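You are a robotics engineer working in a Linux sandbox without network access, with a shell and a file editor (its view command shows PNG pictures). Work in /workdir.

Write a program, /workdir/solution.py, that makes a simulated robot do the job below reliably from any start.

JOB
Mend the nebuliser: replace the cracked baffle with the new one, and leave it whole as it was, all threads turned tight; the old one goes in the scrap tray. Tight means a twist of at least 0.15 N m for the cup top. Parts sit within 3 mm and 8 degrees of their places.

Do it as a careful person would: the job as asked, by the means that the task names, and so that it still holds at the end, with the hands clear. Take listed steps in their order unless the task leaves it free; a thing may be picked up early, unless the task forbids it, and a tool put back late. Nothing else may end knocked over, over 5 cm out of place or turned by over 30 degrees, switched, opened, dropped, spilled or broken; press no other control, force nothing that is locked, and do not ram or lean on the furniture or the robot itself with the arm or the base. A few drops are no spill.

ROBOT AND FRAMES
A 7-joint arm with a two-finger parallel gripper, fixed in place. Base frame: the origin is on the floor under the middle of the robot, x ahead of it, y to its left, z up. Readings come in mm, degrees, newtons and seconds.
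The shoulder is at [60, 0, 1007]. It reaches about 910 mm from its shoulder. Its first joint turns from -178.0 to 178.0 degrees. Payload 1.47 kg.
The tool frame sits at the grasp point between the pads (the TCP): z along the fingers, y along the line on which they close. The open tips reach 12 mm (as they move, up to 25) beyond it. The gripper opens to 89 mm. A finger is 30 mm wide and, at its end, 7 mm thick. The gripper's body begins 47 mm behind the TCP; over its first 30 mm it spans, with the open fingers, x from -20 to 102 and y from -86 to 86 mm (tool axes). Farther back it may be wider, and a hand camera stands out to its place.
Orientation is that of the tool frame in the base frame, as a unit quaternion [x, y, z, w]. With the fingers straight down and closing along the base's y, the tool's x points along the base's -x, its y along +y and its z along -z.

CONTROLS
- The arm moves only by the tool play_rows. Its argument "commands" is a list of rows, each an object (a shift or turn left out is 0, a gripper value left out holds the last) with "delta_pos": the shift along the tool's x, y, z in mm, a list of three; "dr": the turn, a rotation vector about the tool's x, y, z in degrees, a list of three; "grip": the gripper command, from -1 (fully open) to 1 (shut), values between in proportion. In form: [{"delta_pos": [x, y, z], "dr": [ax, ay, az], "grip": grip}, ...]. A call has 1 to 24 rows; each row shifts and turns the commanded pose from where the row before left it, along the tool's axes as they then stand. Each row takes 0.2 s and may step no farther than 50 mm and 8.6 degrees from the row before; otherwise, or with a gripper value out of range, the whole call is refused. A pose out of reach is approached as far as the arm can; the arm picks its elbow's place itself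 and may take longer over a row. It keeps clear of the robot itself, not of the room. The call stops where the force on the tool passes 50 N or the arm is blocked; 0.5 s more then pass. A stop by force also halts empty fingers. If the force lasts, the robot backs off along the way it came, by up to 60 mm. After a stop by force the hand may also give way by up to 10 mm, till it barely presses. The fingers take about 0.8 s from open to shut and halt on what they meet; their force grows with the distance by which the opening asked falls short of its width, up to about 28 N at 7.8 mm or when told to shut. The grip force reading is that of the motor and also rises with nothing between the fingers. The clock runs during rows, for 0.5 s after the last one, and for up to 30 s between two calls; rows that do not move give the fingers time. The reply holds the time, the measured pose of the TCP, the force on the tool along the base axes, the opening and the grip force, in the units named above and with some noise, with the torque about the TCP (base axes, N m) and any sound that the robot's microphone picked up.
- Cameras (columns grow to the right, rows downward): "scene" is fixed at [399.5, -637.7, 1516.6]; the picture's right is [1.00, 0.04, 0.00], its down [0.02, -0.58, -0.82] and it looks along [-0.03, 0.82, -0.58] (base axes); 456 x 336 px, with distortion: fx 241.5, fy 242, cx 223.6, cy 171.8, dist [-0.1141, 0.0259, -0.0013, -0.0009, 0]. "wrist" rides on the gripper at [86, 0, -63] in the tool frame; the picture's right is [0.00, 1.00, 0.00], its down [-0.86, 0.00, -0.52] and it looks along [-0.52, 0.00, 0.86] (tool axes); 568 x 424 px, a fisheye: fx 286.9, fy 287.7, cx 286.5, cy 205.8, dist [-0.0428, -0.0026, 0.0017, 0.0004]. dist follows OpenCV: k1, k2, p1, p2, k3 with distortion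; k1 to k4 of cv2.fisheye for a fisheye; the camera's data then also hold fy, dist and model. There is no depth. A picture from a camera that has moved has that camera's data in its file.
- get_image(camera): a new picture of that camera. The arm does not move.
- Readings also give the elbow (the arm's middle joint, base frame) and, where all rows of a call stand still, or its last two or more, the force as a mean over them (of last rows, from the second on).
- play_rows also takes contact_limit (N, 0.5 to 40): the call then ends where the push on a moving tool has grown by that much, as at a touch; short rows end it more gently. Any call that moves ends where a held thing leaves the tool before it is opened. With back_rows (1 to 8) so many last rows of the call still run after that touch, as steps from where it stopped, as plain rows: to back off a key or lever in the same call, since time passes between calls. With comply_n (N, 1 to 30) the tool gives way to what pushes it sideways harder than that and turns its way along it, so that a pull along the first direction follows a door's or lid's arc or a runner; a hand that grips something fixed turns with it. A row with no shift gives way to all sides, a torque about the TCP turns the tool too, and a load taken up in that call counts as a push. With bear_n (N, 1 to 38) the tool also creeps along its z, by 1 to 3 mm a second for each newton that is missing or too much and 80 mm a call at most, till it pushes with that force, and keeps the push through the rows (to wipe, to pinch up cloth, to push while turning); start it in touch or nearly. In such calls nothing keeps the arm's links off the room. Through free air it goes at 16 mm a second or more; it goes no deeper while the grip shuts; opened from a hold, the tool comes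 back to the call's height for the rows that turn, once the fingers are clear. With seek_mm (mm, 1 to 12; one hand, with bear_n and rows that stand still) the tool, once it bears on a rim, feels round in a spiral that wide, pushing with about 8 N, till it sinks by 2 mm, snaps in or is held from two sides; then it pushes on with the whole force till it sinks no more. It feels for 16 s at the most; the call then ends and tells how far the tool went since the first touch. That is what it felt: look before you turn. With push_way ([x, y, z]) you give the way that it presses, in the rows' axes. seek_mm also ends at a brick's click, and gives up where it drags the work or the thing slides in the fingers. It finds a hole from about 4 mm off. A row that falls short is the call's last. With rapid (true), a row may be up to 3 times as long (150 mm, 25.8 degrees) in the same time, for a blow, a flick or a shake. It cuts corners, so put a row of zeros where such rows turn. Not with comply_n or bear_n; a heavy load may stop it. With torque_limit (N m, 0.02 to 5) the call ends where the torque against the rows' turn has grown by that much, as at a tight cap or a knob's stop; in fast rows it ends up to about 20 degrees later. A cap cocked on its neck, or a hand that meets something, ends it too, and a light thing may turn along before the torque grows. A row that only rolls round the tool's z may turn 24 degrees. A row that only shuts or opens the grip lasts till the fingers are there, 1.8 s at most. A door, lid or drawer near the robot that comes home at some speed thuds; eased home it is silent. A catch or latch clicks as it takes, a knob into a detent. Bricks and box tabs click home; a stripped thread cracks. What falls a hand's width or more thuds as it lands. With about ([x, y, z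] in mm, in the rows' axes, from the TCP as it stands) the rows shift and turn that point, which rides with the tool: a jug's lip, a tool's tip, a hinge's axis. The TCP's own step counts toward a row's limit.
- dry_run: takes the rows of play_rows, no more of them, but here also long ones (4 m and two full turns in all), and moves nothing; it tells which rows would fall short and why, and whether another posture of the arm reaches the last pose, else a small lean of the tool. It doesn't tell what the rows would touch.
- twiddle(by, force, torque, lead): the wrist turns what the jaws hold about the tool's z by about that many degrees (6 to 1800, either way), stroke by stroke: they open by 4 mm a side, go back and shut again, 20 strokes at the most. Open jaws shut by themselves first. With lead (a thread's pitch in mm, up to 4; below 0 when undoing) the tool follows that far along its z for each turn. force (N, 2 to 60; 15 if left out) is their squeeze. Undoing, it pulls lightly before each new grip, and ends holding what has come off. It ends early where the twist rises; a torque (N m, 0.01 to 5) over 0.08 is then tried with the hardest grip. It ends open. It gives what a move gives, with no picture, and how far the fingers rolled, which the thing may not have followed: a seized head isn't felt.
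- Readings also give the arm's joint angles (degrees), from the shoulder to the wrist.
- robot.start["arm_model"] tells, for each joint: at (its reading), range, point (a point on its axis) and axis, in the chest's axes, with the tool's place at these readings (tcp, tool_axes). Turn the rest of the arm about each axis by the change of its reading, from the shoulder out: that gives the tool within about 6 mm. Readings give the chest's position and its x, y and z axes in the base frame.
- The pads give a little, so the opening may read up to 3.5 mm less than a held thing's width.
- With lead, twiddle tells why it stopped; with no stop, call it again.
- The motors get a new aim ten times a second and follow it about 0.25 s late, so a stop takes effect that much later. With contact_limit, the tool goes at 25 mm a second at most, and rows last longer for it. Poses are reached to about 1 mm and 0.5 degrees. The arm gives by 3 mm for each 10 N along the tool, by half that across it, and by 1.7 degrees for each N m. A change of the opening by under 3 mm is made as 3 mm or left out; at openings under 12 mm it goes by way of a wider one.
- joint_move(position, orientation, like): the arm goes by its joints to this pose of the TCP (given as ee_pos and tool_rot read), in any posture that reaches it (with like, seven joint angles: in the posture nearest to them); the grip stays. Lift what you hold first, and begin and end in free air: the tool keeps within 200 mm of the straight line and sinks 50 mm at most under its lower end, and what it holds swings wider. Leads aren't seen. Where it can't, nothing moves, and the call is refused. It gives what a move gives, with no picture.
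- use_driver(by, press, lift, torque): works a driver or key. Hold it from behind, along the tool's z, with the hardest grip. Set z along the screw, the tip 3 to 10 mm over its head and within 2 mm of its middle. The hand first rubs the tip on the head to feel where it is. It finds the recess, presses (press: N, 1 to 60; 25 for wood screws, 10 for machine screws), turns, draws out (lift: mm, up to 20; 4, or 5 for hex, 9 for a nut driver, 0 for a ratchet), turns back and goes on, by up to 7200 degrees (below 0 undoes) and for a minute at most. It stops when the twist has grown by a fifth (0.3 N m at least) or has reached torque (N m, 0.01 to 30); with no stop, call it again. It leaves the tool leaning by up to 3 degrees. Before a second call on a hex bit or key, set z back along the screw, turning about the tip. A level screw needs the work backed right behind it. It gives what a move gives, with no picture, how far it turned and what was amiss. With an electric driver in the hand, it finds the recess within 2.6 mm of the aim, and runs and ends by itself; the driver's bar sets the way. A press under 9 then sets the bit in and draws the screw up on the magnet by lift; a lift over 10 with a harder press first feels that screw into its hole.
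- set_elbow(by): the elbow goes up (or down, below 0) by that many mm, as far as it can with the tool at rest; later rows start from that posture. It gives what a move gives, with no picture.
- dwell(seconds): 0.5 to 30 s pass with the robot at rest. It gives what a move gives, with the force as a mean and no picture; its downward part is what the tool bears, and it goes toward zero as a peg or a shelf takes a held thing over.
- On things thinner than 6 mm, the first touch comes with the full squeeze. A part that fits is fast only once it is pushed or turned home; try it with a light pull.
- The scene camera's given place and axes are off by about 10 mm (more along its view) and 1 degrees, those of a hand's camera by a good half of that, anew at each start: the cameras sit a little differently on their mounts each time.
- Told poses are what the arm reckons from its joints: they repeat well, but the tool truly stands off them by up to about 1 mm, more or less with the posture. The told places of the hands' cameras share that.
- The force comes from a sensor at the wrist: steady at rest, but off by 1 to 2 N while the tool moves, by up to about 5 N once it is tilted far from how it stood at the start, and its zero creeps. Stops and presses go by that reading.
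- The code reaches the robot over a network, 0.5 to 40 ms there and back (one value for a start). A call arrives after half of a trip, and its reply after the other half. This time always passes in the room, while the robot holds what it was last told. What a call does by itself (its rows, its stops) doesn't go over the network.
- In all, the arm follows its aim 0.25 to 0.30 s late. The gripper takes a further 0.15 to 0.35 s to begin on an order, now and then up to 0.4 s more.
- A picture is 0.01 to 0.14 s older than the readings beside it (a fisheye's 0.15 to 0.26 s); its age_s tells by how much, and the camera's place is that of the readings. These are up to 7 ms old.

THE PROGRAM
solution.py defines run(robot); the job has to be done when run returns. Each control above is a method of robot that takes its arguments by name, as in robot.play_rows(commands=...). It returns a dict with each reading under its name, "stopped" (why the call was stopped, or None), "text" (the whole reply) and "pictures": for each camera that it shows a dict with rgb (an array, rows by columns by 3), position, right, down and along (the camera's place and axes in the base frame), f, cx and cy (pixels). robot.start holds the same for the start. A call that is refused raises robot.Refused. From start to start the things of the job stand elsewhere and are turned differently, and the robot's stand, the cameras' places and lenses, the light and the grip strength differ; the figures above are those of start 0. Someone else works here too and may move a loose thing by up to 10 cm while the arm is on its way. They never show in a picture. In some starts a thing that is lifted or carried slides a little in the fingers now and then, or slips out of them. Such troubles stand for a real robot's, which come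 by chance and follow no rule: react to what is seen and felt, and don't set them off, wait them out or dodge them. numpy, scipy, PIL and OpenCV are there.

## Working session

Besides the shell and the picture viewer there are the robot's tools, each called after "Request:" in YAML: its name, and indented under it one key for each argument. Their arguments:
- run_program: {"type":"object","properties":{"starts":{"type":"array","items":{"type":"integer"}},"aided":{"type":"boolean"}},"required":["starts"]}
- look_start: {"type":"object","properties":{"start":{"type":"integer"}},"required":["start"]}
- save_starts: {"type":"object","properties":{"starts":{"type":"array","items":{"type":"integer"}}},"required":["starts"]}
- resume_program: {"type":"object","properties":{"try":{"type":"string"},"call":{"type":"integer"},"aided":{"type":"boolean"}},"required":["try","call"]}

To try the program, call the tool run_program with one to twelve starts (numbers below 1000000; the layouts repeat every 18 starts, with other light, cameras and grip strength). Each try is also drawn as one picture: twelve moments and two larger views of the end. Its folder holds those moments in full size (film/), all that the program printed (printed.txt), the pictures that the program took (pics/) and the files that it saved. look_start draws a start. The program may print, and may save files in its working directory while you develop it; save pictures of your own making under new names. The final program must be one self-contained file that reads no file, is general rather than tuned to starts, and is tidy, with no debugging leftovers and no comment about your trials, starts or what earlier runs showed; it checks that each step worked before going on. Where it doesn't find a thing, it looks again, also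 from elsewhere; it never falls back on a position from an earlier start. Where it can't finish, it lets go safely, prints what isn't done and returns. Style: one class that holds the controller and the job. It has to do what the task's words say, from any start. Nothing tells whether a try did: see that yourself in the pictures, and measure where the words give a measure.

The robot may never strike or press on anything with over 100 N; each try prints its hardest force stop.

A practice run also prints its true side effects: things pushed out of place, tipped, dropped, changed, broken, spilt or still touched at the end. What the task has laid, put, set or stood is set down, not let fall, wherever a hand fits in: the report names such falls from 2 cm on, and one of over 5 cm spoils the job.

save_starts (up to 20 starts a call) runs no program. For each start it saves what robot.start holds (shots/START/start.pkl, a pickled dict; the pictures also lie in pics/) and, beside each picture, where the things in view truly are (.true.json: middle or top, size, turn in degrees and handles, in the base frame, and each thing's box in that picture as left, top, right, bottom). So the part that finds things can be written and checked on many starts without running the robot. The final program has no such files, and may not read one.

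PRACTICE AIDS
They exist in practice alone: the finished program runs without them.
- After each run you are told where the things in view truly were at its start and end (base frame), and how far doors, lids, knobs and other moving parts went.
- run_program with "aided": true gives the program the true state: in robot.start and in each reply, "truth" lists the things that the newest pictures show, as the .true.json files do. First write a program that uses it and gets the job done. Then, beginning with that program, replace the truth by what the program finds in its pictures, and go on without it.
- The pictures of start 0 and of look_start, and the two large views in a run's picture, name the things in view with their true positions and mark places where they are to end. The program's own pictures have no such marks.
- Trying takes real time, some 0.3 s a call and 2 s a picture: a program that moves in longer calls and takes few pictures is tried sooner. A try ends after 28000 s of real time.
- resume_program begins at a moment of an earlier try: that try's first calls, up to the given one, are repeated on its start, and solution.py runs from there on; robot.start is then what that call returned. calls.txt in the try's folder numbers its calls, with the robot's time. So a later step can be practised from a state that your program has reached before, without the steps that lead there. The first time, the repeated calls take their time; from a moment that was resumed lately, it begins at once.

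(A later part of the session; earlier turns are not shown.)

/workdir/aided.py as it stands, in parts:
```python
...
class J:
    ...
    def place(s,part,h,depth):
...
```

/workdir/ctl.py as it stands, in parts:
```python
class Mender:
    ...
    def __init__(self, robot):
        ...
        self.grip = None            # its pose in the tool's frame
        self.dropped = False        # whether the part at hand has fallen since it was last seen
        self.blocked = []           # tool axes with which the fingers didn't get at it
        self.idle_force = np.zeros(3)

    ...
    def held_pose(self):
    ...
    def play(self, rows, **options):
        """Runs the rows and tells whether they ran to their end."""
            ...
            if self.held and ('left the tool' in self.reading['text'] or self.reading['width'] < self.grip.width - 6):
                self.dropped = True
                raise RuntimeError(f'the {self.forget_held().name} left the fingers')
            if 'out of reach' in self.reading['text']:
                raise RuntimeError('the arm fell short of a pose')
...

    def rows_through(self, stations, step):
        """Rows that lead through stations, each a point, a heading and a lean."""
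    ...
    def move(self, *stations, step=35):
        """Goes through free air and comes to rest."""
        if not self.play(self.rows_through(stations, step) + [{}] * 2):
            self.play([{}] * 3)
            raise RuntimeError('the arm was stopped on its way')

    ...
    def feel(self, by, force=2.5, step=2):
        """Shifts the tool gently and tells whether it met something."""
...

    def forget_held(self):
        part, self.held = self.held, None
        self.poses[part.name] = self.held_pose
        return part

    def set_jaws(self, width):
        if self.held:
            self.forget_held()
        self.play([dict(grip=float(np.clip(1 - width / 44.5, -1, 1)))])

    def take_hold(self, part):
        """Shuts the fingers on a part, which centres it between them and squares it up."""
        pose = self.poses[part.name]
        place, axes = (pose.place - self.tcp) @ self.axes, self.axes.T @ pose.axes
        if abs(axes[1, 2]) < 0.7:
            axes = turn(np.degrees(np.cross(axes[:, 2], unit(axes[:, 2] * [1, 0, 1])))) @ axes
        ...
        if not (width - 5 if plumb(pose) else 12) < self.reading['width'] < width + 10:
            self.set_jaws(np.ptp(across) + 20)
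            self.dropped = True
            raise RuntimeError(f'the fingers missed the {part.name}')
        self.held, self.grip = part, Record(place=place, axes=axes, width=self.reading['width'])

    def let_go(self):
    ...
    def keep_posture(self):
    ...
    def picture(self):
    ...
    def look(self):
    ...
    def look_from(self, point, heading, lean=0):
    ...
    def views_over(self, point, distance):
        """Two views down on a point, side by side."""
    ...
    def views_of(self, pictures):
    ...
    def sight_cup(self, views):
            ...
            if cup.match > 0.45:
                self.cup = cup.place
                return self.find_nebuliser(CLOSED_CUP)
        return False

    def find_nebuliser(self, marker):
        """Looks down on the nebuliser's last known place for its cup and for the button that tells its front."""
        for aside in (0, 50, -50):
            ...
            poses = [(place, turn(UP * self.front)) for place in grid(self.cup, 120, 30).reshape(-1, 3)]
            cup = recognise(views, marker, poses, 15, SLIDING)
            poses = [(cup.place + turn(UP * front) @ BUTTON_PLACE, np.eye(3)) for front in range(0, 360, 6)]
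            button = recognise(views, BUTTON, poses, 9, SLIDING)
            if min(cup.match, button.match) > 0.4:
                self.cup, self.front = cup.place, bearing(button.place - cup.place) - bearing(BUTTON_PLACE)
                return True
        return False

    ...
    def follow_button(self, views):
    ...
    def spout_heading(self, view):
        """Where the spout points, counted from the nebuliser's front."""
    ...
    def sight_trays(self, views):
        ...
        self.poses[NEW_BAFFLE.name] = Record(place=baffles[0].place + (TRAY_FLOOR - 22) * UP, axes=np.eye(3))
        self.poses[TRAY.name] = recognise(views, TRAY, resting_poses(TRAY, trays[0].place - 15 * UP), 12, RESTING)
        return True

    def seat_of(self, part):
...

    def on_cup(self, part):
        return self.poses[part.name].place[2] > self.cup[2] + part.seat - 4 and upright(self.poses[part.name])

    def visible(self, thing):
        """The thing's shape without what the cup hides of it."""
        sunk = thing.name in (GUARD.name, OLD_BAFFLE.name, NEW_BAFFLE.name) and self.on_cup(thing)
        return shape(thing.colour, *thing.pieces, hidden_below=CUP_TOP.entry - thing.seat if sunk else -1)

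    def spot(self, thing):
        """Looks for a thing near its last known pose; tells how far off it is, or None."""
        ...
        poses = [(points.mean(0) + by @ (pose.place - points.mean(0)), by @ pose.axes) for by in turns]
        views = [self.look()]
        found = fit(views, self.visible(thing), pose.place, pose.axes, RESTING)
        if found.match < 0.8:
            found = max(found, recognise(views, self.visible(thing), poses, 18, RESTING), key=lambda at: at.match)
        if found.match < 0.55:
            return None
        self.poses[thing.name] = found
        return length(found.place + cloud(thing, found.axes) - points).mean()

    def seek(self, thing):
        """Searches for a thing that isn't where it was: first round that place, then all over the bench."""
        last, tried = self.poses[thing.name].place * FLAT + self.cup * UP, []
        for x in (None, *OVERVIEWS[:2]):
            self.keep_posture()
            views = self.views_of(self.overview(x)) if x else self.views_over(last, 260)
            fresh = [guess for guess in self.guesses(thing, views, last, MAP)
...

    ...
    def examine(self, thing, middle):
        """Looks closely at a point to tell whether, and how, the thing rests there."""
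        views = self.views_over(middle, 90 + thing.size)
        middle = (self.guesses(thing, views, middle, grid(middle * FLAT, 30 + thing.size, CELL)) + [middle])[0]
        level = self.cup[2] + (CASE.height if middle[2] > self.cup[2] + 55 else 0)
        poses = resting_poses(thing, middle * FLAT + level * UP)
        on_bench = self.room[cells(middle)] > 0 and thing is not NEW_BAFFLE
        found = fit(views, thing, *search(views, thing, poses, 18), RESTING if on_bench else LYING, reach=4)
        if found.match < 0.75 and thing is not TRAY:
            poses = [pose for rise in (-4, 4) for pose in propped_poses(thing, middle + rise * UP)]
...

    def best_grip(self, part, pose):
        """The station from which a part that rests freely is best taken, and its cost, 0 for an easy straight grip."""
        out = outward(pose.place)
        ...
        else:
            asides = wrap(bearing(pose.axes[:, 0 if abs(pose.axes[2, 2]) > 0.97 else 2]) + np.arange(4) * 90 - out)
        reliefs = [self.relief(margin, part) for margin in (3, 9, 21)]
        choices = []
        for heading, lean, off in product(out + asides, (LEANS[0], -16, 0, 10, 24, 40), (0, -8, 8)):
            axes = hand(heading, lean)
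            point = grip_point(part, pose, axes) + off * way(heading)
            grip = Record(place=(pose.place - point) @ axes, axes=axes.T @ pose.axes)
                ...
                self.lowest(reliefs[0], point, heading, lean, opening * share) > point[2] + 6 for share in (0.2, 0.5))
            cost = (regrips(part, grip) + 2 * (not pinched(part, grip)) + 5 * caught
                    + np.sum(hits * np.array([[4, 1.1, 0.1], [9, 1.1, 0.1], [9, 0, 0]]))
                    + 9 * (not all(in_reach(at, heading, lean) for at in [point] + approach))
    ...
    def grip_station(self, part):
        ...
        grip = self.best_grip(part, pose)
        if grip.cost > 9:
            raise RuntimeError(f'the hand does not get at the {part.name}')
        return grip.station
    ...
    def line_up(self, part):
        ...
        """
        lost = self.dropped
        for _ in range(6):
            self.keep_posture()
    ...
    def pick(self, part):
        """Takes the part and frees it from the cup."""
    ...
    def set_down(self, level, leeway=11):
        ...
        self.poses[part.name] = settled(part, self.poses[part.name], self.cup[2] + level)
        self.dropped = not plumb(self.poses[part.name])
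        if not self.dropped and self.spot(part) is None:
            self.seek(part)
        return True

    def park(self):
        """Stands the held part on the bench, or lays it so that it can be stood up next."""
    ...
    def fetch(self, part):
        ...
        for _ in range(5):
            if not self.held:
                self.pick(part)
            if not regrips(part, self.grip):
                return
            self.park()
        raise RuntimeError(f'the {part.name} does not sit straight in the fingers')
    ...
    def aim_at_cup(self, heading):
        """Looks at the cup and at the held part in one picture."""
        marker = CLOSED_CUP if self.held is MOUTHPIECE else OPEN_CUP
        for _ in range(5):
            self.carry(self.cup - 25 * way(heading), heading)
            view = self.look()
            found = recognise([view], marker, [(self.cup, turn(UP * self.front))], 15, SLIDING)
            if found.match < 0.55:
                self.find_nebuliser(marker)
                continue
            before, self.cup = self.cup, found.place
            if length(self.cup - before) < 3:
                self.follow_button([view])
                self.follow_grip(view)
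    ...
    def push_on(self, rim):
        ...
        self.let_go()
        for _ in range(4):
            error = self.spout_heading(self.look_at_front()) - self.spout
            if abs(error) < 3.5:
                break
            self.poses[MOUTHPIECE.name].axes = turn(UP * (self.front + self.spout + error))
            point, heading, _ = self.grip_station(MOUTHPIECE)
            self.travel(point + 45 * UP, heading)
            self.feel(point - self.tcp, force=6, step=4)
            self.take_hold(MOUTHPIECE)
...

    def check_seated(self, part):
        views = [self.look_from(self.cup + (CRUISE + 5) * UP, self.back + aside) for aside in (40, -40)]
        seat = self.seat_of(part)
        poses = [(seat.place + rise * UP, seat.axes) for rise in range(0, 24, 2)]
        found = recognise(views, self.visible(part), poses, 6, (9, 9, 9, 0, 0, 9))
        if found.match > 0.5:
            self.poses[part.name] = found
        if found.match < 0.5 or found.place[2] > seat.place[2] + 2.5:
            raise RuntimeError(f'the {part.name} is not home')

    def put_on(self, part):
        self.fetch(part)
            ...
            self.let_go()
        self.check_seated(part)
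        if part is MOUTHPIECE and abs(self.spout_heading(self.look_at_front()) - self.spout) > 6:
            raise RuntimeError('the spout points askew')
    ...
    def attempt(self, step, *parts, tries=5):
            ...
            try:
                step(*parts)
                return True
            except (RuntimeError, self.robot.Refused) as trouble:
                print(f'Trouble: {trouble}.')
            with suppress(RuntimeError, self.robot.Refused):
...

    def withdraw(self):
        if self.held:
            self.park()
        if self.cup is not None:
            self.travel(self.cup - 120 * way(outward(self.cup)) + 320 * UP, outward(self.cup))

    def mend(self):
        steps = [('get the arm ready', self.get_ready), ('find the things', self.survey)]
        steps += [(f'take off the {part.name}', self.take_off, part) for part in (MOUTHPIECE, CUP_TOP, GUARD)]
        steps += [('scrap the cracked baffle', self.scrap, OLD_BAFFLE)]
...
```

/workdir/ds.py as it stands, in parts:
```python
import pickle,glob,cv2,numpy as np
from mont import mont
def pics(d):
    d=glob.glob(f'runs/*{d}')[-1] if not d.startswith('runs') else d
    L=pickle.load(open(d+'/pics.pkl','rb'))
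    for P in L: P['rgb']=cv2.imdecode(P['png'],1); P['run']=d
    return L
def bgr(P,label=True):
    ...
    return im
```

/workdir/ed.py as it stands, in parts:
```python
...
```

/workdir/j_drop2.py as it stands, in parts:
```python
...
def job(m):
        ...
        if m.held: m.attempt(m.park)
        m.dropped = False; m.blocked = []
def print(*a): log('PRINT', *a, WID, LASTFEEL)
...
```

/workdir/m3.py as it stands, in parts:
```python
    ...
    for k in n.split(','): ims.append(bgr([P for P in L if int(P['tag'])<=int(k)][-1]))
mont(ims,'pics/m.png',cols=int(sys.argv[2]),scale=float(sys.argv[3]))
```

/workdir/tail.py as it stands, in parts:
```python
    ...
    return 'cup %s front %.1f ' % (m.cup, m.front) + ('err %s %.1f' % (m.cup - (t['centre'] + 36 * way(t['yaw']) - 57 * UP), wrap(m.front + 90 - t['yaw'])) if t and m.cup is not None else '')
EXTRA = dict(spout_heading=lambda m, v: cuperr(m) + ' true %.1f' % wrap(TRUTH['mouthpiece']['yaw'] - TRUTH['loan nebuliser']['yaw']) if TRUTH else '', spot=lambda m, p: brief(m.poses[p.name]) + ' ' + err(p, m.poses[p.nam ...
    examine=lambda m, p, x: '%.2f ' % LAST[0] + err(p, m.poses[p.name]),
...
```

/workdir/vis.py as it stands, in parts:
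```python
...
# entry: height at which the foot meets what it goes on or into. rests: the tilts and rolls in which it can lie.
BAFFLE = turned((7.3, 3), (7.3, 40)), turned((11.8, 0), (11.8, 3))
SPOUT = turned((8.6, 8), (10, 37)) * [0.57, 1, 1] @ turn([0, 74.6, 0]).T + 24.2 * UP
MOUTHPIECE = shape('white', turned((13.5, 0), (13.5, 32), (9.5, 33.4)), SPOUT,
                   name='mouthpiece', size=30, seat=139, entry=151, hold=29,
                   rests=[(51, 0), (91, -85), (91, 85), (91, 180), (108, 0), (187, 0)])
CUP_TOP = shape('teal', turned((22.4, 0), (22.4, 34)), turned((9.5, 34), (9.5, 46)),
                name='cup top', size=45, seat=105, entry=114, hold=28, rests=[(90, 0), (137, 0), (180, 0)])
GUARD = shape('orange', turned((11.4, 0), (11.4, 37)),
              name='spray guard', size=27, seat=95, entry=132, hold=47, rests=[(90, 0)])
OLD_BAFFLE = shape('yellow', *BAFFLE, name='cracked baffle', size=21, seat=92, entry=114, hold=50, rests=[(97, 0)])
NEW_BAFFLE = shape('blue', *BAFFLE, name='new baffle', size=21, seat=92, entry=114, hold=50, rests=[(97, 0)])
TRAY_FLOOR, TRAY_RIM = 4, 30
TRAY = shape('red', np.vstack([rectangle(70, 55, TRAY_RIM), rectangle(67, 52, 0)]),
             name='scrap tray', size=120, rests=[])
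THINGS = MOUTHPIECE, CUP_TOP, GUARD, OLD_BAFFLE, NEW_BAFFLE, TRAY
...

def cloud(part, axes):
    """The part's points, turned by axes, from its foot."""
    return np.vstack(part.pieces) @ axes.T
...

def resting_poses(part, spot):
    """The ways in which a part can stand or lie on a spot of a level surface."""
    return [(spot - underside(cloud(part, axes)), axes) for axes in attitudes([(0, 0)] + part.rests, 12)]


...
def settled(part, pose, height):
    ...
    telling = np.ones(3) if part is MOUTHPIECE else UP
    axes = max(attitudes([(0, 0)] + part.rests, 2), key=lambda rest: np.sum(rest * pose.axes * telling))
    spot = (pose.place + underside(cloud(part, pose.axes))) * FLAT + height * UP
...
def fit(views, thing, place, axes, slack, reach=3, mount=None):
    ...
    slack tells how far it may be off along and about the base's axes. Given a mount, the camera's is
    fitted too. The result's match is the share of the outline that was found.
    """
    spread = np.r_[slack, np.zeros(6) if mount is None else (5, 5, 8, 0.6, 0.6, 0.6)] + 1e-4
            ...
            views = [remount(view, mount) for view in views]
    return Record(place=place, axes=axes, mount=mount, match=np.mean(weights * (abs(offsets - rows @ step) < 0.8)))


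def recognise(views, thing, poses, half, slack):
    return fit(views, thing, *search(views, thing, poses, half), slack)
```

```bash
cd /workdir && python - <<'EOF'
from ed import sub
sub('ctl.py',
"""        self.dropped = False        # whether the part at hand has fallen since it was last seen
        self.blocked = []           # tool axes with which the fingers didn't get at it
""",
"""        self.fallen = set()         # the parts that may have fallen or rolled since they were last seen
        self.blocked = []           # tool axes with which the fingers didn't get at the part at hand
        self.caution = {}           # how free moves are limited once one of them has met something
""",
"""                self.dropped = True
                raise RuntimeError(f'the {self.forget_held().name} left the fingers')
""",
"""                self.lose(self.held, self.grip.width + 6)
""",
"""        if not self.play(self.rows_through(stations, step) + [{}] * 2):
            self.play([{}] * 3)
""",
"""        if not self.play(self.rows_through(stations, step) + [{}] * 2, **self.caution):
            self.caution = dict(contact_limit=12)
            self.play([{}] * 3)
""",
"""    def forget_held(self):
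        part, self.held = self.held, None
        self.poses[part.name] = self.held_pose
        return part

    def set_jaws(self, width):
        if self.held:
            self.forget_held()
        self.play([dict(grip=float(np.clip(1 - width / 44.5, -1, 1)))])
""",
"""    def set_jaws(self, width):
        if self.held:
            self.poses[self.held.name], self.held = self.held_pose, None
        self.play([dict(grip=float(np.clip(1 - width / 44.5, -1, 1)))])

    def lose(self, part, opening):
        self.fallen.add(part.name)
        self.set_jaws(opening)
        raise RuntimeError(f'the {part.name} is not in the fingers')
""",
"""            self.set_jaws(np.ptp(across) + 20)
            self.dropped = True
            raise RuntimeError(f'the fingers missed the {part.name}')
""",
"""            self.lose(part, np.ptp(across) + 20)
""",
"""                return self.find_nebuliser(CLOSED_CUP)
""",
"""                return self.find_nebuliser()
""",
"""    def find_nebuliser(self, marker):
""",
"""    def marker(self):
        \"\"\"What tells the cup's place in a picture.\"\"\"
        return OPEN_CUP if self.poses and (self.held is CUP_TOP or not self.on_cup(CUP_TOP)) else CLOSED_CUP

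    def note_cup(self, place):
        \"\"\"Takes a new place for the cup and for what is on it.\"\"\"
        for thing in THINGS:
            if thing.name in self.poses and self.on_cup(thing):
                self.poses[thing.name].place += place - self.cup
        self.cup = place

    def find_nebuliser(self):
""",
"""            cup = recognise(views, marker, poses, 15, SLIDING)
""",
"""            cup = recognise(views, self.marker(), poses, 15, SLIDING)
""",
"""                self.cup, self.front = cup.place, bearing(button.place - cup.place) - bearing(BUTTON_PLACE)
""",
"""                self.note_cup(cup.place)
                self.front = bearing(button.place - cup.place) - bearing(BUTTON_PLACE)
""",
"""            self.cup = cup.place
            self.follow_button([view])
""",
"""            self.note_cup(cup.place)
            self.follow_button([view])
""",
"""    def on_cup(self, part):
        return self.poses[part.name].place[2] > self.cup[2] + part.seat - 4 and upright(self.poses[part.name])

    def visible(self, thing):
        \"\"\"The thing's shape without what the cup hides of it.\"\"\"
        sunk = thing.name in (GUARD.name, OLD_BAFFLE.name, NEW_BAFFLE.name) and self.on_cup(thing)
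        return shape(thing.colour, *thing.pieces, hidden_below=CUP_TOP.entry - thing.seat if sunk else -1)
""",
"""    def over_cup(self, point, radius):
        return length((point - self.cup) * FLAT) < radius and point[2] > self.cup[2] + CASE.height

    def on_cup(self, thing):
        return self.over_cup(self.poses[thing.name].place, 20) and upright(self.poses[thing.name])

    def sight_on_cup(self, part):
        \"\"\"Looks from two sides whether the part is on the cup.\"\"\"
        views = [self.look_from(self.cup + (CRUISE + 5) * UP, self.back + aside) for aside in (40, -40)]
        seat = self.seat_of(part)
        poses = [(seat.place + rise * UP, seat.axes) for rise in range(0, 24, 2)]
        found = recognise(views, fitted(part), poses, 6, (9, 9, 9, 0, 0, 9))
        if found.match > 0.62:
            self.poses[part.name] = found
        return found.match > 0.62
""",
"""        views = [self.look()]
        found = fit(views, self.visible(thing), pose.place, pose.axes, RESTING)
        if found.match < 0.8:
            found = max(found, recognise(views, self.visible(thing), poses, 18, RESTING), key=lambda at: at.match)
""",
"""        views, visible = [self.look()], fitted(thing) if self.on_cup(thing) else thing
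        found = fit(views, visible, pose.place, pose.axes, RESTING)
        if found.match < 0.8:
            found = best_match([found, recognise(views, visible, poses, 18, RESTING)])
""",
"""        if found.match < 0.55:
            return None
        self.poses[thing.name] = found
""",
"""        if found.match < 0.55 or self.on_cup(thing) and not self.over_cup(found.place, 7):
            return None
        self.poses[thing.name] = found
""",
"""        for x in (None, *OVERVIEWS[:2]):
            self.keep_posture()
""",
"""        if self.on_cup(thing) and self.find_nebuliser() and self.sight_on_cup(thing):
            return self.fallen.discard(thing.name)
        for x in (None, *OVERVIEWS[:2]):
            self.keep_posture()
""",
"""                self.dropped = False
                return
""",
"""                return self.fallen.discard(thing.name)
""",
"""        views = self.views_over(middle, 90 + thing.size)
""",
"""        if thing is not TRAY and self.over_cup(middle, 35) and self.sight_on_cup(thing):
            return True
        views = self.views_over(middle, 90 + thing.size)
""",
"""        poses = resting_poses(thing, middle * FLAT + level * UP)
        on_bench = self.room[cells(middle)] > 0 and thing is not NEW_BAFFLE
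        found = fit(views, thing, *search(views, thing, poses, 18), RESTING if on_bench else LYING, reach=4)
""",
"""        slack = RESTING if self.room[cells(middle)] > 0 and thing is not NEW_BAFFLE else LYING
        found = best_match(recognise(views, thing, resting_poses(thing, middle * FLAT + level * UP, rest), 18, slack)
                           for rest in thing.rests)
""",
"""        self.poses[TRAY.name] = recognise(views, TRAY, resting_poses(TRAY, trays[0].place - 15 * UP), 12, RESTING)
""",
"""        poses = resting_poses(TRAY, trays[0].place - 15 * UP, STANDING)
        self.poses[TRAY.name] = recognise(views, TRAY, poses, 12, RESTING)
""",
"""    def best_grip(self, part, pose):
""",
"""    def best_grip(self, part, pose, skews=(0,)):
""",
"""        for heading, lean, off in product(out + asides, (LEANS[0], -16, 0, 10, 24, 40), (0, -8, 8)):
            axes = hand(heading, lean)
""",
"""        for aside, skew, lean, off in product(asides, skews, (LEANS[0], -16, 0, 10, 24, 40), (0, -8, 8)):
            heading = out + wrap(aside + skew)
            axes = hand(heading, lean)
""",
"""            asides = wrap(bearing(pose.axes[:, 0 if abs(pose.axes[2, 2]) > 0.97 else 2]) + np.arange(4) * 90 - out)
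""",
"""            asides = bearing(pose.axes[:, 0 if abs(pose.axes[2, 2]) > 0.97 else 2]) + np.arange(4) * 90 - out
""",
"""(not pinched(part, grip)) + 5 * caught
""",
"""(not pinched(part, grip)) + 5 * caught + abs(skew) / 20
""",
"""        if grip.cost > 9:
""",
"""        if grip.cost > 3.5:
            grip = self.best_grip(part, pose, range(-36, 37, 12))
        if grip.cost > 9:
""",
"""        lost = self.dropped
""",
"""        lost = part.name in self.fallen
""",
"""        self.dropped = not plumb(self.poses[part.name])
        if not self.dropped and self.spot(part) is None:
            self.seek(part)
""",
"""        if not plumb(self.poses[part.name]):
            self.fallen.add(part.name)
        elif self.spot(part) is None:
            self.seek(part)
""",
"""        if not self.held:
            self.pick(part)
        self.park()

""",
"""        for _ in range(4):
            if not self.held:
                self.pick(part)
            self.park()
            if plumb(self.poses[part.name]):
                return

""",
"""        marker = CLOSED_CUP if self.held is MOUTHPIECE else OPEN_CUP
""", "",
"""recognise([view], marker, [""", """recognise([view], self.marker(), [""",
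"""                self.find_nebuliser(marker)
                continue
            before, self.cup = self.cup, found.place
            if length(self.cup - before) < 3:
""",
"""                self.find_nebuliser()
                continue
            moved = length(found.place - self.cup)
            self.note_cup(found.place)
            if moved < 3:
""",
"""    def check_seated(self, part):
        views = [self.look_from(self.cup + (CRUISE + 5) * UP, self.back + aside) for aside in (40, -40)]
        seat = self.seat_of(part)
        poses = [(seat.place + rise * UP, seat.axes) for rise in range(0, 24, 2)]
        found = recognise(views, self.visible(part), poses, 6, (9, 9, 9, 0, 0, 9))
        if found.match > 0.5:
            self.poses[part.name] = found
        if found.match < 0.5 or found.place[2] > seat.place[2] + 2.5:
            raise RuntimeError(f'the {part.name} is not home')

""", "",
"""        self.check_seated(part)
""",
"""        if not self.sight_on_cup(part) or self.poses[part.name].place[2] > self.cup[2] + part.seat + 2.5:
            raise RuntimeError(f'the {part.name} is not home')
""",
"""        if self.held:
            foot = self.held_pose.place - self.cup
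            if length(foot * FLAT) < 15 and foot[2] < self.held.entry - 1:
                self.set_jaws(self.reading['width'] + 20)
        elif self.dropped and self.grip:
            self.set_jaws(self.grip.width + 6)
""",
"""        if self.held and self.over_cup(self.held_pose.place, 15) and self.foot_height < self.held.entry - 1:
            self.set_jaws(self.reading['width'] + 20)
""",
"""                step(*parts)
                return True
""",
"""                step(*parts)
                self.caution = {}
                return True
""",
"""    def withdraw(self):
        if self.held:
            self.park()
""",
"""    def withdraw(self):
        \"\"\"Sets down what is still held, if need be where it is, and takes the hand away.\"\"\"
        with suppress(RuntimeError):
            if self.held:
                self.park()
        if self.held:
            self.feel(-200 * UP, force=4, step=8)
            self.let_go()
""",
)
sub('vis.py',
"""rests=[(51, 0), (91, -85)""", """rests=[STANDING, (51, 0), (91, -85)""",
"""name='cup top', size=45, seat=105, entry=114, hold=28, rests=[(90, 0)""", """name='cup top', size=45, seat=105, entry=114, hold=28, rests=[STANDING, (90, 0)""",
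"""hold=47, rests=[(90, 0)]""", """hold=47, rests=[STANDING, (90, 0)]""",
"""BAFFLE = turned((7.3, 3), (7.3, 40)), turned((11.8, 0), (11.8, 3))
""", """STANDING = 0, 0
""",
"""OLD_BAFFLE = shape('yellow', *BAFFLE, name='cracked baffle', size=21, seat=92, entry=114, hold=50, rests=[(97, 0)])
NEW_BAFFLE = shape('blue', *BAFFLE, name='new baffle', size=21, seat=92, entry=114, hold=50, rests=[(97, 0)])
""",
"""OLD_BAFFLE, NEW_BAFFLE = (shape(colour, turned((7.3, 3), (7.3, 40)), turned((11.8, 0), (11.8, 3)),
                                name=name, size=21, seat=92, entry=114, hold=50, rests=[STANDING, (97, 0)])
                          for name, colour in (('cracked baffle', 'yellow'), ('new baffle', 'blue')))
""",
"""size=120, rests=[])""", """size=120, rests=[STANDING])""",
"""def resting_poses(part, spot):
    \"\"\"The ways in which a part can stand or lie on a spot of a level surface.\"\"\"
    return [(spot - underside(cloud(part, axes)), axes) for axes in attitudes([(0, 0)] + part.rests, 12)]
""",
"""def resting_poses(part, spot, rest):
    \"\"\"The ways in which a part can be turned in one of its rests on a spot of a level surface.\"\"\"
    return [(spot - underside(cloud(part, axes)), axes) for axes in attitudes([rest], 12)]
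""",
"""attitudes([(0, 0)] + part.rests, 2)""", """attitudes(part.rests, 2)""",
"""def cloud(part, axes):
""",
"""def fitted(part):
    \"\"\"The part's shape without what the cup hides of it.\"\"\"
    return shape(part.colour, *part.pieces, hidden_below=-1 if part is CUP_TOP else CUP_TOP.entry - part.seat)


def cloud(part, axes):
""",
"""    return fit(views, thing, *search(views, thing, poses, half), slack)
""",
"""    return fit(views, thing, *search(views, thing, poses, half), slack)


def best_match(fits):
    return max(fits, key=lambda found: found.match)
""",
)
sub('tail.py', "check_seated=lambda m, p: brief", "sight_on_cup=lambda m, p: '%.2f ' % LAST[0] + brief")
sub('j_drop2.py', "m.dropped = False; m.blocked = []", "m.blocked = []")
EOF
grep -n "dropped\|visible(\|forget_held\|check_seated" ctl.py vis.py; cat > t_ex2.py <<'EOF'
exec(open('t_seek.py').read())
N={t.name:t for t in THINGS}
for d in sorted(x for a in sys.argv[1:] for x in glob.glob(f'runs/{a}*')):
    m,L=mender(d); T=open(d+'/log.txt').read(); out=[]; m.sight_on_cup=lambda p: False
    for n,name,mid,ok,old in re.findall(r'(\d+) +\d+ +< examine (mouthpiece) \[(.*?)\] = (\w+) ([\d.]+)',T):
        part=N[name]; mid=np.array(mid.split(),float)
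        P=[P for P in L if int(P['tag'])<=int(n)][-2:]; t=P[1]['known'][name]
        near=length(mid-t['centre'])<45
        if not near and sum(o[0]=='f' for o in out)>=2: continue
        m.views_over=lambda *a: m.views_of(P)
        ms=[]; _f=fit
        def fit(*a,**k): f=_f(*a,**k); ms.append(f.match); return f
        r=m.examine(part,mid); fit=_f; pose=m.poses[name]; c=np.vstack(part.pieces); c=pose.place+pose.axes@((c.min(0)+c.max(0))/2)
        out.append(('N' if near else 'f')+n+' '+old+'>'+'/'.join('%d'%(100*x) for x in ms)+('(%.0f z%.0f)'%(length(c-t['centre']),(c-t['centre'])[2]) if r else ''))
    print(d[5:],*out,sep='\n  ',flush=True)
EOF
(timeout 560 python t_ex2.py 030_start8 > o1.txt 2>&1 &  timeout 560 python t_ex2.py 030_start9 028_start5 > o2.txt 2>&1; wait); cat o1.txt o2.txt
```

```text
030_start82
  N320 0.48>33/38/70/44/58/30/32/57(1 z1)
  N340 0.52>27/38/72/40/57/32/27/52(1 z1)
030_start83
  f50 0.28>23/27/32/34/30/21/21/33
  f54 0.41>22/22/18/19/21/22/29/27
030_start84
030_start85
  N55 0.96>95/25/27/33/35/27/38(1 z1)
  f272 0.29>28/21/19/19/15/34/35/39
  f276 0.28>25/36/31/19/27/30/19/30
030_start86
  f54 0.32>25/27/24/22/28/27/26/29
  f58 0.31>21/28/26/24/24/24/19/27
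  N62 0.76>35/30/39/71/80/29/39(19 z14)
  N90 0.79>35/27/43/67/77/31/39(19 z14)
030_start87
  N58 0.82>47/69/31/29/45/44/45/71(6 z0)
  N78 0.71>44/41/37/44/38/45/39/82(2 z1)
030_start88
  N54 0.94>61/60/38/31/42/28/63/53(4 z-0)
030_start89
028_start56
  N56 0.90>46/56/51/30/38/41/92(2 z1)
  N78 0.77>44/39/38/73/78/39/28(19 z14)
  N99 0.80>36/40/39/72/76/37/31(19 z14)
028_start58
  f51 0.18>21/19/27/19/17/19/23/28
  N55 0.99>50/54/50/47/40/44/98(1 z1)
  N76 0.77>38/33/35/77/67/18/32(1 z1)
  N98 0.82>34/29/34/82/72/23/41(1 z1)
  N118 0.81>36/27/36/80/74/30/36(1 z1)
  N136 0.79>32/31/30/78/69/33/36(1 z1)
  N155 0.81>33/35/31/80/75/35/35(1 z1)
  N173 0.81>27/27/34/80/73/33/38(1 z1)
  N193 0.85>29/33/29/84/73/31/37(1 z1)
  N210 0.81>33/29/34/81/75/32/36(1 z1)
  N227 0.78>32/31/34/78/71/32/35(1 z1)
  N249 0.80>31/33/30/80/69/32/37(1 z1)
  N270 0.79>32/25/36/78/74/31/28(1 z1)
  N287 0.80>34/33/31/80/73/33/29(1 z1)
  N307 0.80>23/35/35/81/74/36/37(1 z1)
  N324 0.80>29/37/31/80/69/30/28(1 z1)
  N343 0.83>35/29/31/82/74/31/35(1 z1)
  N362 0.80>32/31/33/80/73/33/37(1 z1)
  N380 0.78>36/28/28/79/70/27/39(1 z1)
  N400 0.82>23/36/38/82/74/35/37(1 z1)
  N417 0.83>27/28/31/82/74/32/38(1 z1)
028_start59
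  N51 0.96>53/58/37/33/38/49/97(1 z-0)
  N70 0.83>37/30/53/83/67/28/35(1 z1)
  N92 0.81>31/28/34/82/70/29/40(1 z1)
  N110 0.84>25/27/41/84/70/30/38(1 z1)
  N130 0.79>33/30/34/79/68/29/35(1 z1)
  N152 0.80>29/31/38/79/70/29/42(1 z1)
  N170 0.81>29/34/36/82/71/32/38(1 z1)
  N190 0.83>29/27/41/83/69/27/36(1 z1)
  N210 0.84>32/30/40/84/67/32/39(1 z1)
  N228 0.77>37/30/36/77/65/30/47(1 z1)
  N250 0.84>33/25/33/84/72/26/41(1 z1)
  N271 0.85>32/32/37/85/70/28/39(1 z1)
  N289 0.84>37/29/36/85/72/27/38(1 z1)
  N309 0.84>34/31/34/85/72/33/38(1 z1)
  N329 0.84>24/37/33/84/68/24/34(1 z1)
  N351 0.85>29/27/35/86/72/32/35(1 z1)
  N370 0.80>29/22/39/80/71/34/42(1 z1)
  N387 0.81>35/25/37/81/73/31/41(1 z1)
  N407 0.85>32/29/40/84/69/31/36(1 z1)
  N427 0.83>30/39/32/83/70/28/39(1 z1)
030_start90
  N299 0.96>98/31/38/30/31/29/32(1 z1)
  N321 0.67>35/36/50/65/58/31/34/67(1 z1)
  N341 0.68>34/38/41/69/57/31/30/65(1 z1)
030_start91
  N308 0.53>23/27/33/64/61/33/27/54(1 z1)
  N329 0.75>35/39/33/74/54/36/23/58(1 z1)
030_start92
  N404 0.97>96/32/35/36/42/37/43(1 z1)
  N426 1.00>100/31/37/36/39/31/47(2 z1)
030_start93
```

```bash
cd /workdir && python - <<'EOF'
from ed import sub
sub('vis.py',
"""    return Record(place=place, axes=axes, mount=mount, match=np.mean(weights * (abs(offsets - rows @ step) < 0.8)))
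""",
"""    seen = weights * (abs(offsets - rows @ step) < 0.8)
    return Record(place=place, axes=axes, mount=mount, match=seen.mean(), support=np.sum(seen - 0.3))
""",
"""The result's match is the share of the outline that was found.
""", """The result's match is the share of the outline that was found, its support how much more of it
    than by chance.
""",
"key=lambda found: found.match)", "key=lambda found: found.support)")
EOF
cat > t_ex3.py <<'EOF'
exec(open('t_seek.py').read())
ims=[]
for d,n0 in (('030_start86',62),('028_start56',78),('030_start91',308),('030_start90',321),('030_start87',58)):
    m,L=mender(d); T=open(glob.glob('runs/'+d)[0]+'/log.txt').read(); m.sight_on_cup=lambda p: False
    for n,name,mid in re.findall(r'(\d+) +\d+ +< examine (mouthpiece) \[(.*?)\]',T):
        if int(n)!=n0: continue
        part=MOUTHPIECE; mid=np.array(mid.split(),float)
        P=[P for P in L if int(P['tag'])<=int(n)][-2:]; t=P[1]['known'][name]
        m.views_over=lambda *a: m.views_of(P)
        r=m.examine(part,mid); pose=m.poses[name]; c=np.vstack(part.pieces); c=pose.place+pose.axes@((c.min(0)+c.max(0))/2)
        print(d,r,round(pose.match,2),round(pose.support),c-t['centre'])
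        for p,v in zip(P,m.views_of(P)):
            u=project(v,c).astype(int); k=4; im=cv2.resize(bgr(p,0)[u[1]-45:u[1]+45,u[0]-45:u[0]+45],None,fx=k,fy=k,interpolation=cv2.INTER_CUBIC)
            pts,nr=outline(v,part,pose.place,pose.axes); o,w=edges(v,'white',pts,nr,2)
            for q,a,b in zip(project(v,pts),o,w): cv2.circle(im,tuple(((q-u+45.5)*k).astype(int)),1,(0,0,255) if b<.5 else (0,255,0) if abs(a)<.8 else (255,0,0),-1)
            ims.append(im)
mont(ims,'pics/m.png',cols=4,scale=1)
EOF
python t_ex3.py
```

```text
030_start86 True 0.71 137 [-0. -1.  1.]
028_start56 True 0.74 144 [ 1. -1.  1.]
030_start91 True 0.64 115 [-0. -0.  1.]
030_start90 True 0.65 116 [ 0. -0.  1.]
030_start87 True 0.7 120 [4. 4. 0.]
```

View /workdir/pics/m.png

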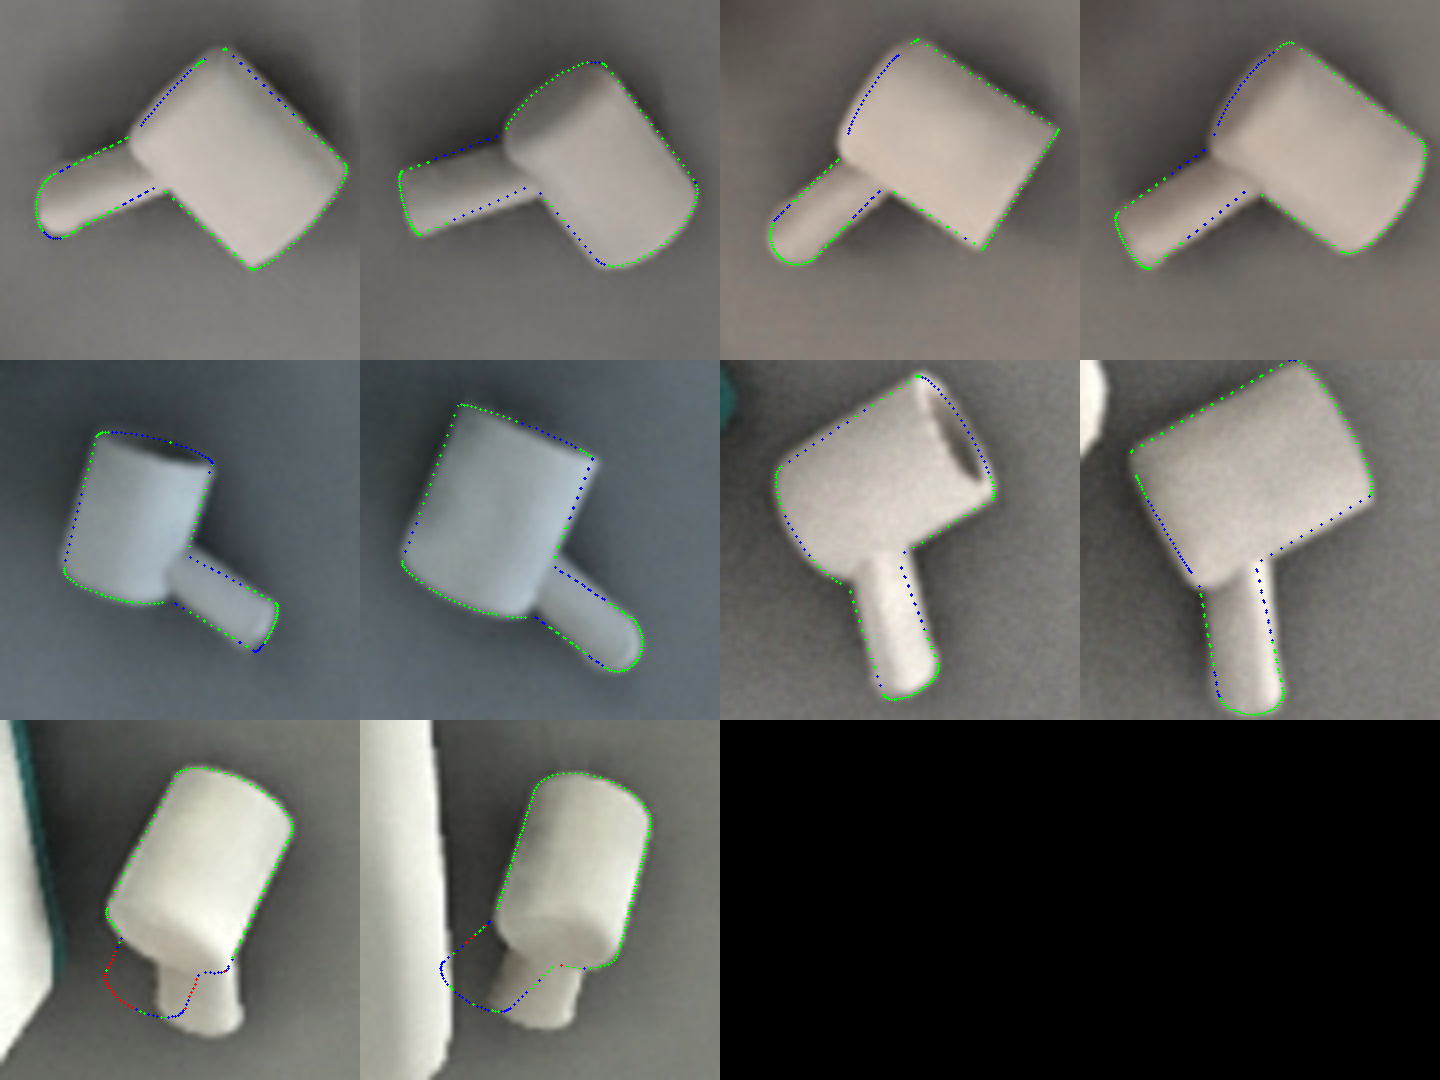

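```bash
cd /workdir && cat > t_mod.py <<'EOF'
exec(open('t_seek.py').read())
import os
if not os.path.exists('mod.pkl'):
  C=[]
  for d,ns in (('030_start86',[62]),('028_start56',[56,78]),('030_start91',[308,329]),('030_start90',[299,321,341]),('030_start82',[320,340]),('030_start92',[404,426]),('028_start59',[51,70]),('030_start88',[54]),('030_start85',[55])):
    m,L=mender(d); T=open(glob.glob('runs/'+d)[0]+'/log.txt').read(); m.sight_on_cup=lambda p: False
    for n,name,mid in re.findall(r'(\d+) +\d+ +< examine (mouthpiece) \[(.*?)\]',T):
        if int(n) not in ns: continue
        P=[P for P in L if int(P['tag'])<=int(n)][-2:]; V=m.views_of(P); m.views_over=lambda *a: V
        m.examine(MOUTHPIECE,np.array(mid.split(),float)); C.append((V,m.poses[name]))
  pickle.dump(C,open('mod.pkl','wb'))
C=pickle.load(open('mod.pkl','rb'))
def model(p):
    S=turned((p[0],8),(p[1],p[2]))*[p[3]/10,1,1]@turn([0,p[4]*2,0]).T+p[5]*UP
    return shape('white',turned((p[9],0),(p[9],p[6]),(p[7],p[8])),S)
def score(p): M=model(p); return np.array([fit(V,M,q.place,q.axes,(30,30,.7,2,2,10)).match for V,q in C])
p=np.array([8.6,10,37,5.7,37.3,24.2,32,9.5,33.4,13.5]); b=score(p); print(100*b,b.mean())
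np.set_printoptions(precision=2)
for st in (.6,.6,.3,.3):
    for i in range(9):
        for s in (st,-st):
            q=p.copy(); q[i]+=s
            if q[8]<=q[6]+.2: continue
            c=score(q)
            if c.mean()>b.mean()+.001: p,b=q,c; break
    print(p,b.mean(),flush=True)
print(b)
EOF
timeout 570 python t_mod.py
```

```text
[ 74.  96.  76.  65.  74.  99.  67.  71.  68.  72.  99. 100.  99.  86.  73.  96.] 0.8221455855449342
[ 8.6 10.  37.   6.3 37.9 23.6 31.4 10.1 34.  13.5] 0.8818388156751388
[ 9.2 10.  37.   6.3 37.9 23.  31.4 10.1 34.  13.5] 0.892380742422239
[ 9.2  9.7 37.3  6.3 37.9 22.7 31.1 10.1 34.3 13.5] 0.9091420735852223
[ 9.2  9.7 37.6  6.3 37.6 22.4 31.1 10.1 34.3 13.5] 0.9216230106179177
[0.85 0.96 0.98 0.86 0.93 0.98 0.86 0.89 0.89 0.91 0.99 0.98 0.99 0.98 0.76 0.95]
```

```bash
cd /workdir && python - <<'EOF'
from ed import sub
sub('vis.py',
"turned((8.6, 8), (10, 37)) * [0.57, 1, 1] @ turn([0, 74.6, 0]).T + 24.2 * UP", "turned((9.2, 8), (9.7, 37.5)) * [0.63, 1, 1] @ turn([0, 75, 0]).T + 22.4 * UP",
"turned((13.5, 0), (13.5, 32), (9.5, 33.4))", "turned((13.5, 0), (13.5, 31.2), (10, 34.1))",
"rests=[STANDING, (51, 0), (91, -85)", "rests=[STANDING, (51, -20), (51, 0), (51, 20), (91, -85)")
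EOF
python t_ex3.py; cat > t_sp.py <<'EOF'
exec(open('t_seek.py').read())
base=SPOUT_HOLE.pieces[0].copy()
for d in sorted(glob.glob('runs/029*')):
    m,L=mender(d); T=open(d+'/log.txt').read(); out=[]
    for n,tr in dict(re.findall(r'(\d+) +\d+ +< spout_heading .* true (\S+)',T)).items():
        P=[P for P in L if int(P['tag'])<=int(n)][-1:]; s=''
        for dz in (0,-1.8):
            SPOUT_HOLE.pieces[0]=base+dz*UP; ms=[]; _f=fit
            def fit(*a,**k): f=_f(*a,**k); ms.append(f); return f
            h=m.spout_heading(m.views_of(P)[0]); fit=_f; s+=' %.1f/%d/z%.1f'%(h-float(tr),100*ms[-1].match,ms[-1].place[2]-879)
        out.append(s)
    print(d[5:],*out,sep=' |')
EOF
python t_sp.py
```

```text
030_start86 True 0.87 180 [-0. -0.  1.]
028_start56 True 0.94 210 [ 1. -0.  1.]
030_start91 True 0.82 180 [ 0. -1.  1.]
030_start90 True 0.84 193 [ 0. -0.  1.]
030_start87 True 0.86 147 [1. 0. 2.]Traceback (most recent call last):
  File "/workdir/t_sp.py", line 10, in <module>
    h=m.spout_heading(m.views_of(P)[0]); fit=_f; s+=' %.1f/%d/z%.1f'%(h-float(tr),100*ms[-1].match,ms[-1].place[2]-879)
  File "<string>", line 782, in spout_heading
RuntimeError: the spout is not to be seen from the front
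```

```bash
cd /workdir && sed -i "s/true (\\\\S+)',T))/true (\\\\S+)',T)[2:])/" t_sp.py && grep -n "findall" t_sp.py && python t_sp.py
```

```text
5:    for n,tr in dict(re.findall(r'(\d+) +\d+ +< spout_heading .* true (\S+)',T)[2:]).items():
029_start70 | -0.7/100/z6.0 -0.6/100/z7.8 | -0.4/100/z0.4 -0.4/100/z2.2
029_start71 | -0.4/100/z3.8 -0.4/100/z5.6 | 0.1/100/z-0.6 0.1/100/z1.2Traceback (most recent call last):
  File "/workdir/t_sp.py", line 10, in <module>
    h=m.spout_heading(m.views_of(P)[0]); fit=_f; s+=' %.1f/%d/z%.1f'%(h-float(tr),100*ms[-1].match,ms[-1].place[2]-879)
  File "<string>", line 782, in spout_heading
RuntimeError: the spout is not to be seen from the front
```

```bash
cd /workdir && grep "spout_heading" runs/029_start72/log.txt | cut -c1-120; sed -i 's/for dz in (0,-1.8)/for dz in (0,)/' t_sp.py; python t_sp.py
```

```text
  25    46     < spout_heading view = 0.3 cup [618.8 -65.  739.9] front 197.0 err [ 0.3  0.5 -0.1] -0.0 true 0.0
  25    46    < spout_heading view = 0.3 cup [618.8 -65.  739.9] front 197.0 err [ 0.3  0.5 -0.1] -0.0 true 0.0
 266   440     < spout_heading view = -0.6 cup [618.2 -65.4 739.9] front 196.8 err [-0.3  1.  -0.1] -0.2 true 4.0
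 266   440    < spout_heading view = -0.6 cup [618.2 -65.4 739.9] front 196.8 err [-0.3  1.  -0.1] -0.2 true 4.0
 281   465    < spout_heading view = 4.1 cup [617.8 -65.5 739.9] front 196.5 err [-0.7  0.9 -0.1] -0.5 true 4.0
 281   465   < spout_heading view = 4.1 cup [617.8 -65.5 739.9] front 196.5 err [-0.7  0.9 -0.1] -0.5 true 4.0
029_start70 | -0.7/100/z6.0 | -0.4/100/z0.5
029_start71 | -0.4/100/z3.8 | 0.0/100/z-0.6
029_start72 | -4.7/60/z9.2 | 0.1/100/z1.1
029_start73 | 0.8/100/z4.4 | 0.7/100/z-0.4
029_start74 | -0.0/100/z5.4 | -0.4/100/z-0.6
029_start75 | -0.3/100/z16.3 | 1.1/100/z-1.1
029_start76 | -0.3/100/z6.9 | 0.3/100/z2.2
029_start77 | -0.0/100/z8.2 | 0.5/100/z1.1
029_start78 | -0.5/100/z2.8 | 0.5/100/z2.4
029_start79 | -0.5/100/z6.7 | -0.7/100/z1.9
029_start80 | 1.2/100/z12.4 | 0.3/100/z-0.5
029_start81 | 0.5/100/z6.9 | 0.1/100/z-0.0
```

```bash
cd /workdir && for s in 72 75 80; do grep -A14 "> push_on" runs/029_start$s/log.txt | grep -v "^ *[0-9]* *[0-9]*     < spout" | cut -c1-150; grep -B5 "> push_on" runs/029_start$s/log.txt | grep "tap\|bear"; done; python m3.py 029 3 0.8 72:266 75:$(grep -m3 spout_heading runs/029_start75/log.txt | tail -1 | awk '{print $1}') 80:$(grep -m3 spout_heading runs/029_start80/log.txt | tail -1 | awk '{print $1}')
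```

```text
 261   430   > push_on 150.7 
 262   433    bear 10 [619.9 -64.9 912.1] [-3.0, -0.5, 10.0]
 266   440    < spout_heading view = -0.6 cup [618.2 -65.4 739.9] front 196.8 err [-0.3  1.  -0.1] -0.2 true 4.0
 270   448    bear 16 [620.1 -66.6 942.7] [-3.5, -0.2, 14.6]
 271   450    bear 20 [618.  -66.9 941.3] [-2.6, -0.7, 18.2]
 272   452    bear 24 [617.8 -67.1 940.9] [-0.6, -0.2, 23.8]
 273   453    # [618.2 -66.5 937.5] 0.0 ['heard: snap', 'stopped in row 4: the force on the tool passed its limit at 58 N (the readings are from after
 273   453    bear 28 [618.2 -66.5 937.5] [-0.6, -0.5, 0.7]
 279   462   < check_seated mouthpiece = None at [618.1 -65.3 878.5] m=0.94err [-0.  -0.4  0.2] tilt 0/0 yaw -1
 281   465    < spout_heading view = 4.1 cup [617.8 -65.5 739.9] front 196.5 err [-0.7  0.9 -0.1] -0.5 true 4.0
 281   465   < spout_heading view = 4.1 cup [617.8 -65.5 739.9] front 196.5 err [-0.7  0.9 -0.1] -0.5 true 4.0
 281   465  > withdraw 
 282   468  PRINT The nebuliser is mended. [26.8] [[601.2, -212.0, 768.5], [-0.2, 0.0, 0.0], [0.01, -0.03, -0.02]]
 282   468  END [('loan nebuliser', [608.0, -32.0, 797.0], -73.0, 0), ('cup top', [618.0, -65.0, 868.0], 177.0, 0), ('mouthpiece', [607.0, -69.0, 898.
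 255   411    < tap [-0.5  3.2  0. ] = 150.7 [ -0.8   3.7 150.7] [-0.2, 0.1, 0.6]
 260   416    < tap [0. 0. 0.] = 150.9 [  0.5  -0.7 150.9] [-0.5, -0.1, 0.6]
 261   430    # [620.3 -64.8 915.8] 26.4 ['the tool went since the first touch: [0.4, 0.3, -3.1]', 'stopped in row 4: it sank and bears again, or is held from two sides; the commanded pose is now the measured one']
 261   430    bear 6 [620.3 -64.8 915.8] [-1.4, -0.1, 3.0]
 249   421   > push_on 150.9 
 250   424    bear 10 [689.4 -13.7 913. ] [0.7, 1.4, 8.7]
 254   430    < spout_heading view = 1.7 cup [688.5 -13.9 739.7] front 166.7 err [ 0.6  0.2 -0.3] -0.3 true 2.0
 258   439    bear 16 [691.4 -14.9 942.3] [-2.6, -0.1, 14.4]
 259   441    bear 20 [689.8 -15.  941. ] [-4.0, 0.3, 19.5]
 260   443    bear 24 [689.4 -15.2 940.7] [-0.6, 0.3, 23.9]
 261   445    # [689.4 -14.7 937. ] 0.0 ['heard: snap']
 261   445    bear 28 [689.4 -14.7 937. ] [-3.1, 0.0, 28.0]
 267   454   < check_seated mouthpiece = None at [688.1 -13.8 878. ] m=0.96err [ 0.5 -0.5 -0.3] tilt 0/0 yaw -0
 269   457    < spout_heading view = 3.2 cup [689.4 -13.5 739.7] front 166.3 err [ 1.5  0.6 -0.3] -0.7 true 2.0
 269   457   < spout_heading view = 3.2 cup [689.4 -13.5 739.7] front 166.3 err [ 1.5  0.6 -0.3] -0.7 true 2.0
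 269   457  > withdraw 
 270   460  PRINT The nebuliser is mended. [26.7] [[586.1, -109.9, 767.6], [0.2, -0.2, -0.4], [0.03, 0.03, 0.0]]
 270   460  END [('loan nebuliser', [696.0, 21.0, 797.0], -103.0, 0), ('cup top', [688.0, -13.0, 868.0], 150.0, 0), ('mouthpiece', [676.0, -11.0, 898.
 248   404    < tap [0. 0. 0.] = 151.2 [  0.2  -0.2 151.2] [0.0, 0.0, 0.1]
 249   421    bear 6 [690.7 -14.2 915.5] [-6.2, 4.7, 4.9]
 257   421   > push_on 150.7 
 258   424    bear 10 [520.3 -89.2 912.2] [-2.0, -0.2, 9.6]
 262   430    < spout_heading view = 3.3 cup [519.4 -89.2 739.2] front 169.2 err [-0.4  1.3 -0.8] -0.8 true 2.0
 266   440    bear 16 [523.  -90.3 941.4] [-2.6, 0.6, 15.7]
 267   442    bear 20 [521.9 -90.1 940.2] [-1.5, -0.4, 19.5]
 268   444    bear 24 [521.8 -90.5 939.9] [-0.2, 0.5, 23.5]
 269   446    # [521.4 -90.2 936.2] 0.0 ['heard: snap']
 269   446    bear 28 [521.4 -90.2 936.2] [-2.3, 0.4, 28.0]
 275   455   < check_seated mouthpiece = None at [519.2 -88.9 877.8] m=0.92err [-0.5  0.9 -0.4] tilt 0/0 yaw -1
 277   458    < spout_heading view = 2.6 cup [519.3 -89.3 739.2] front 169.2 err [-0.5  1.2 -0.8] -0.8 true 2.0
 277   458   < spout_heading view = 2.6 cup [519.3 -89.3 739.2] front 169.2 err [-0.5  1.2 -0.8] -0.8 true 2.0
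 277   458  > withdraw 
 278   461  PRINT The nebuliser is mended. [26.8] [[511.9, 127.0, 768.3], [0.3, 0.2, -0.5], [-0.03, 0.04, 0.0]]
 278   461  END [('loan nebuliser', [526.0, -55.0, 797.0], -100.0, 0), ('cup top', [520.0, -90.0, 868.0], 115.0, 0), ('mouthpiece', [508.0, -88.0, 898
 252   416    < tap [0.5 3.2 0. ] = 150.7 [  0.4   3.4 150.7] [0.2, -0.1, 0.1]
 257   421    < tap [0. 0. 0.] = 149.0 [  0.2  -0.  149. ] [0.0, 0.6, -0.5]
```

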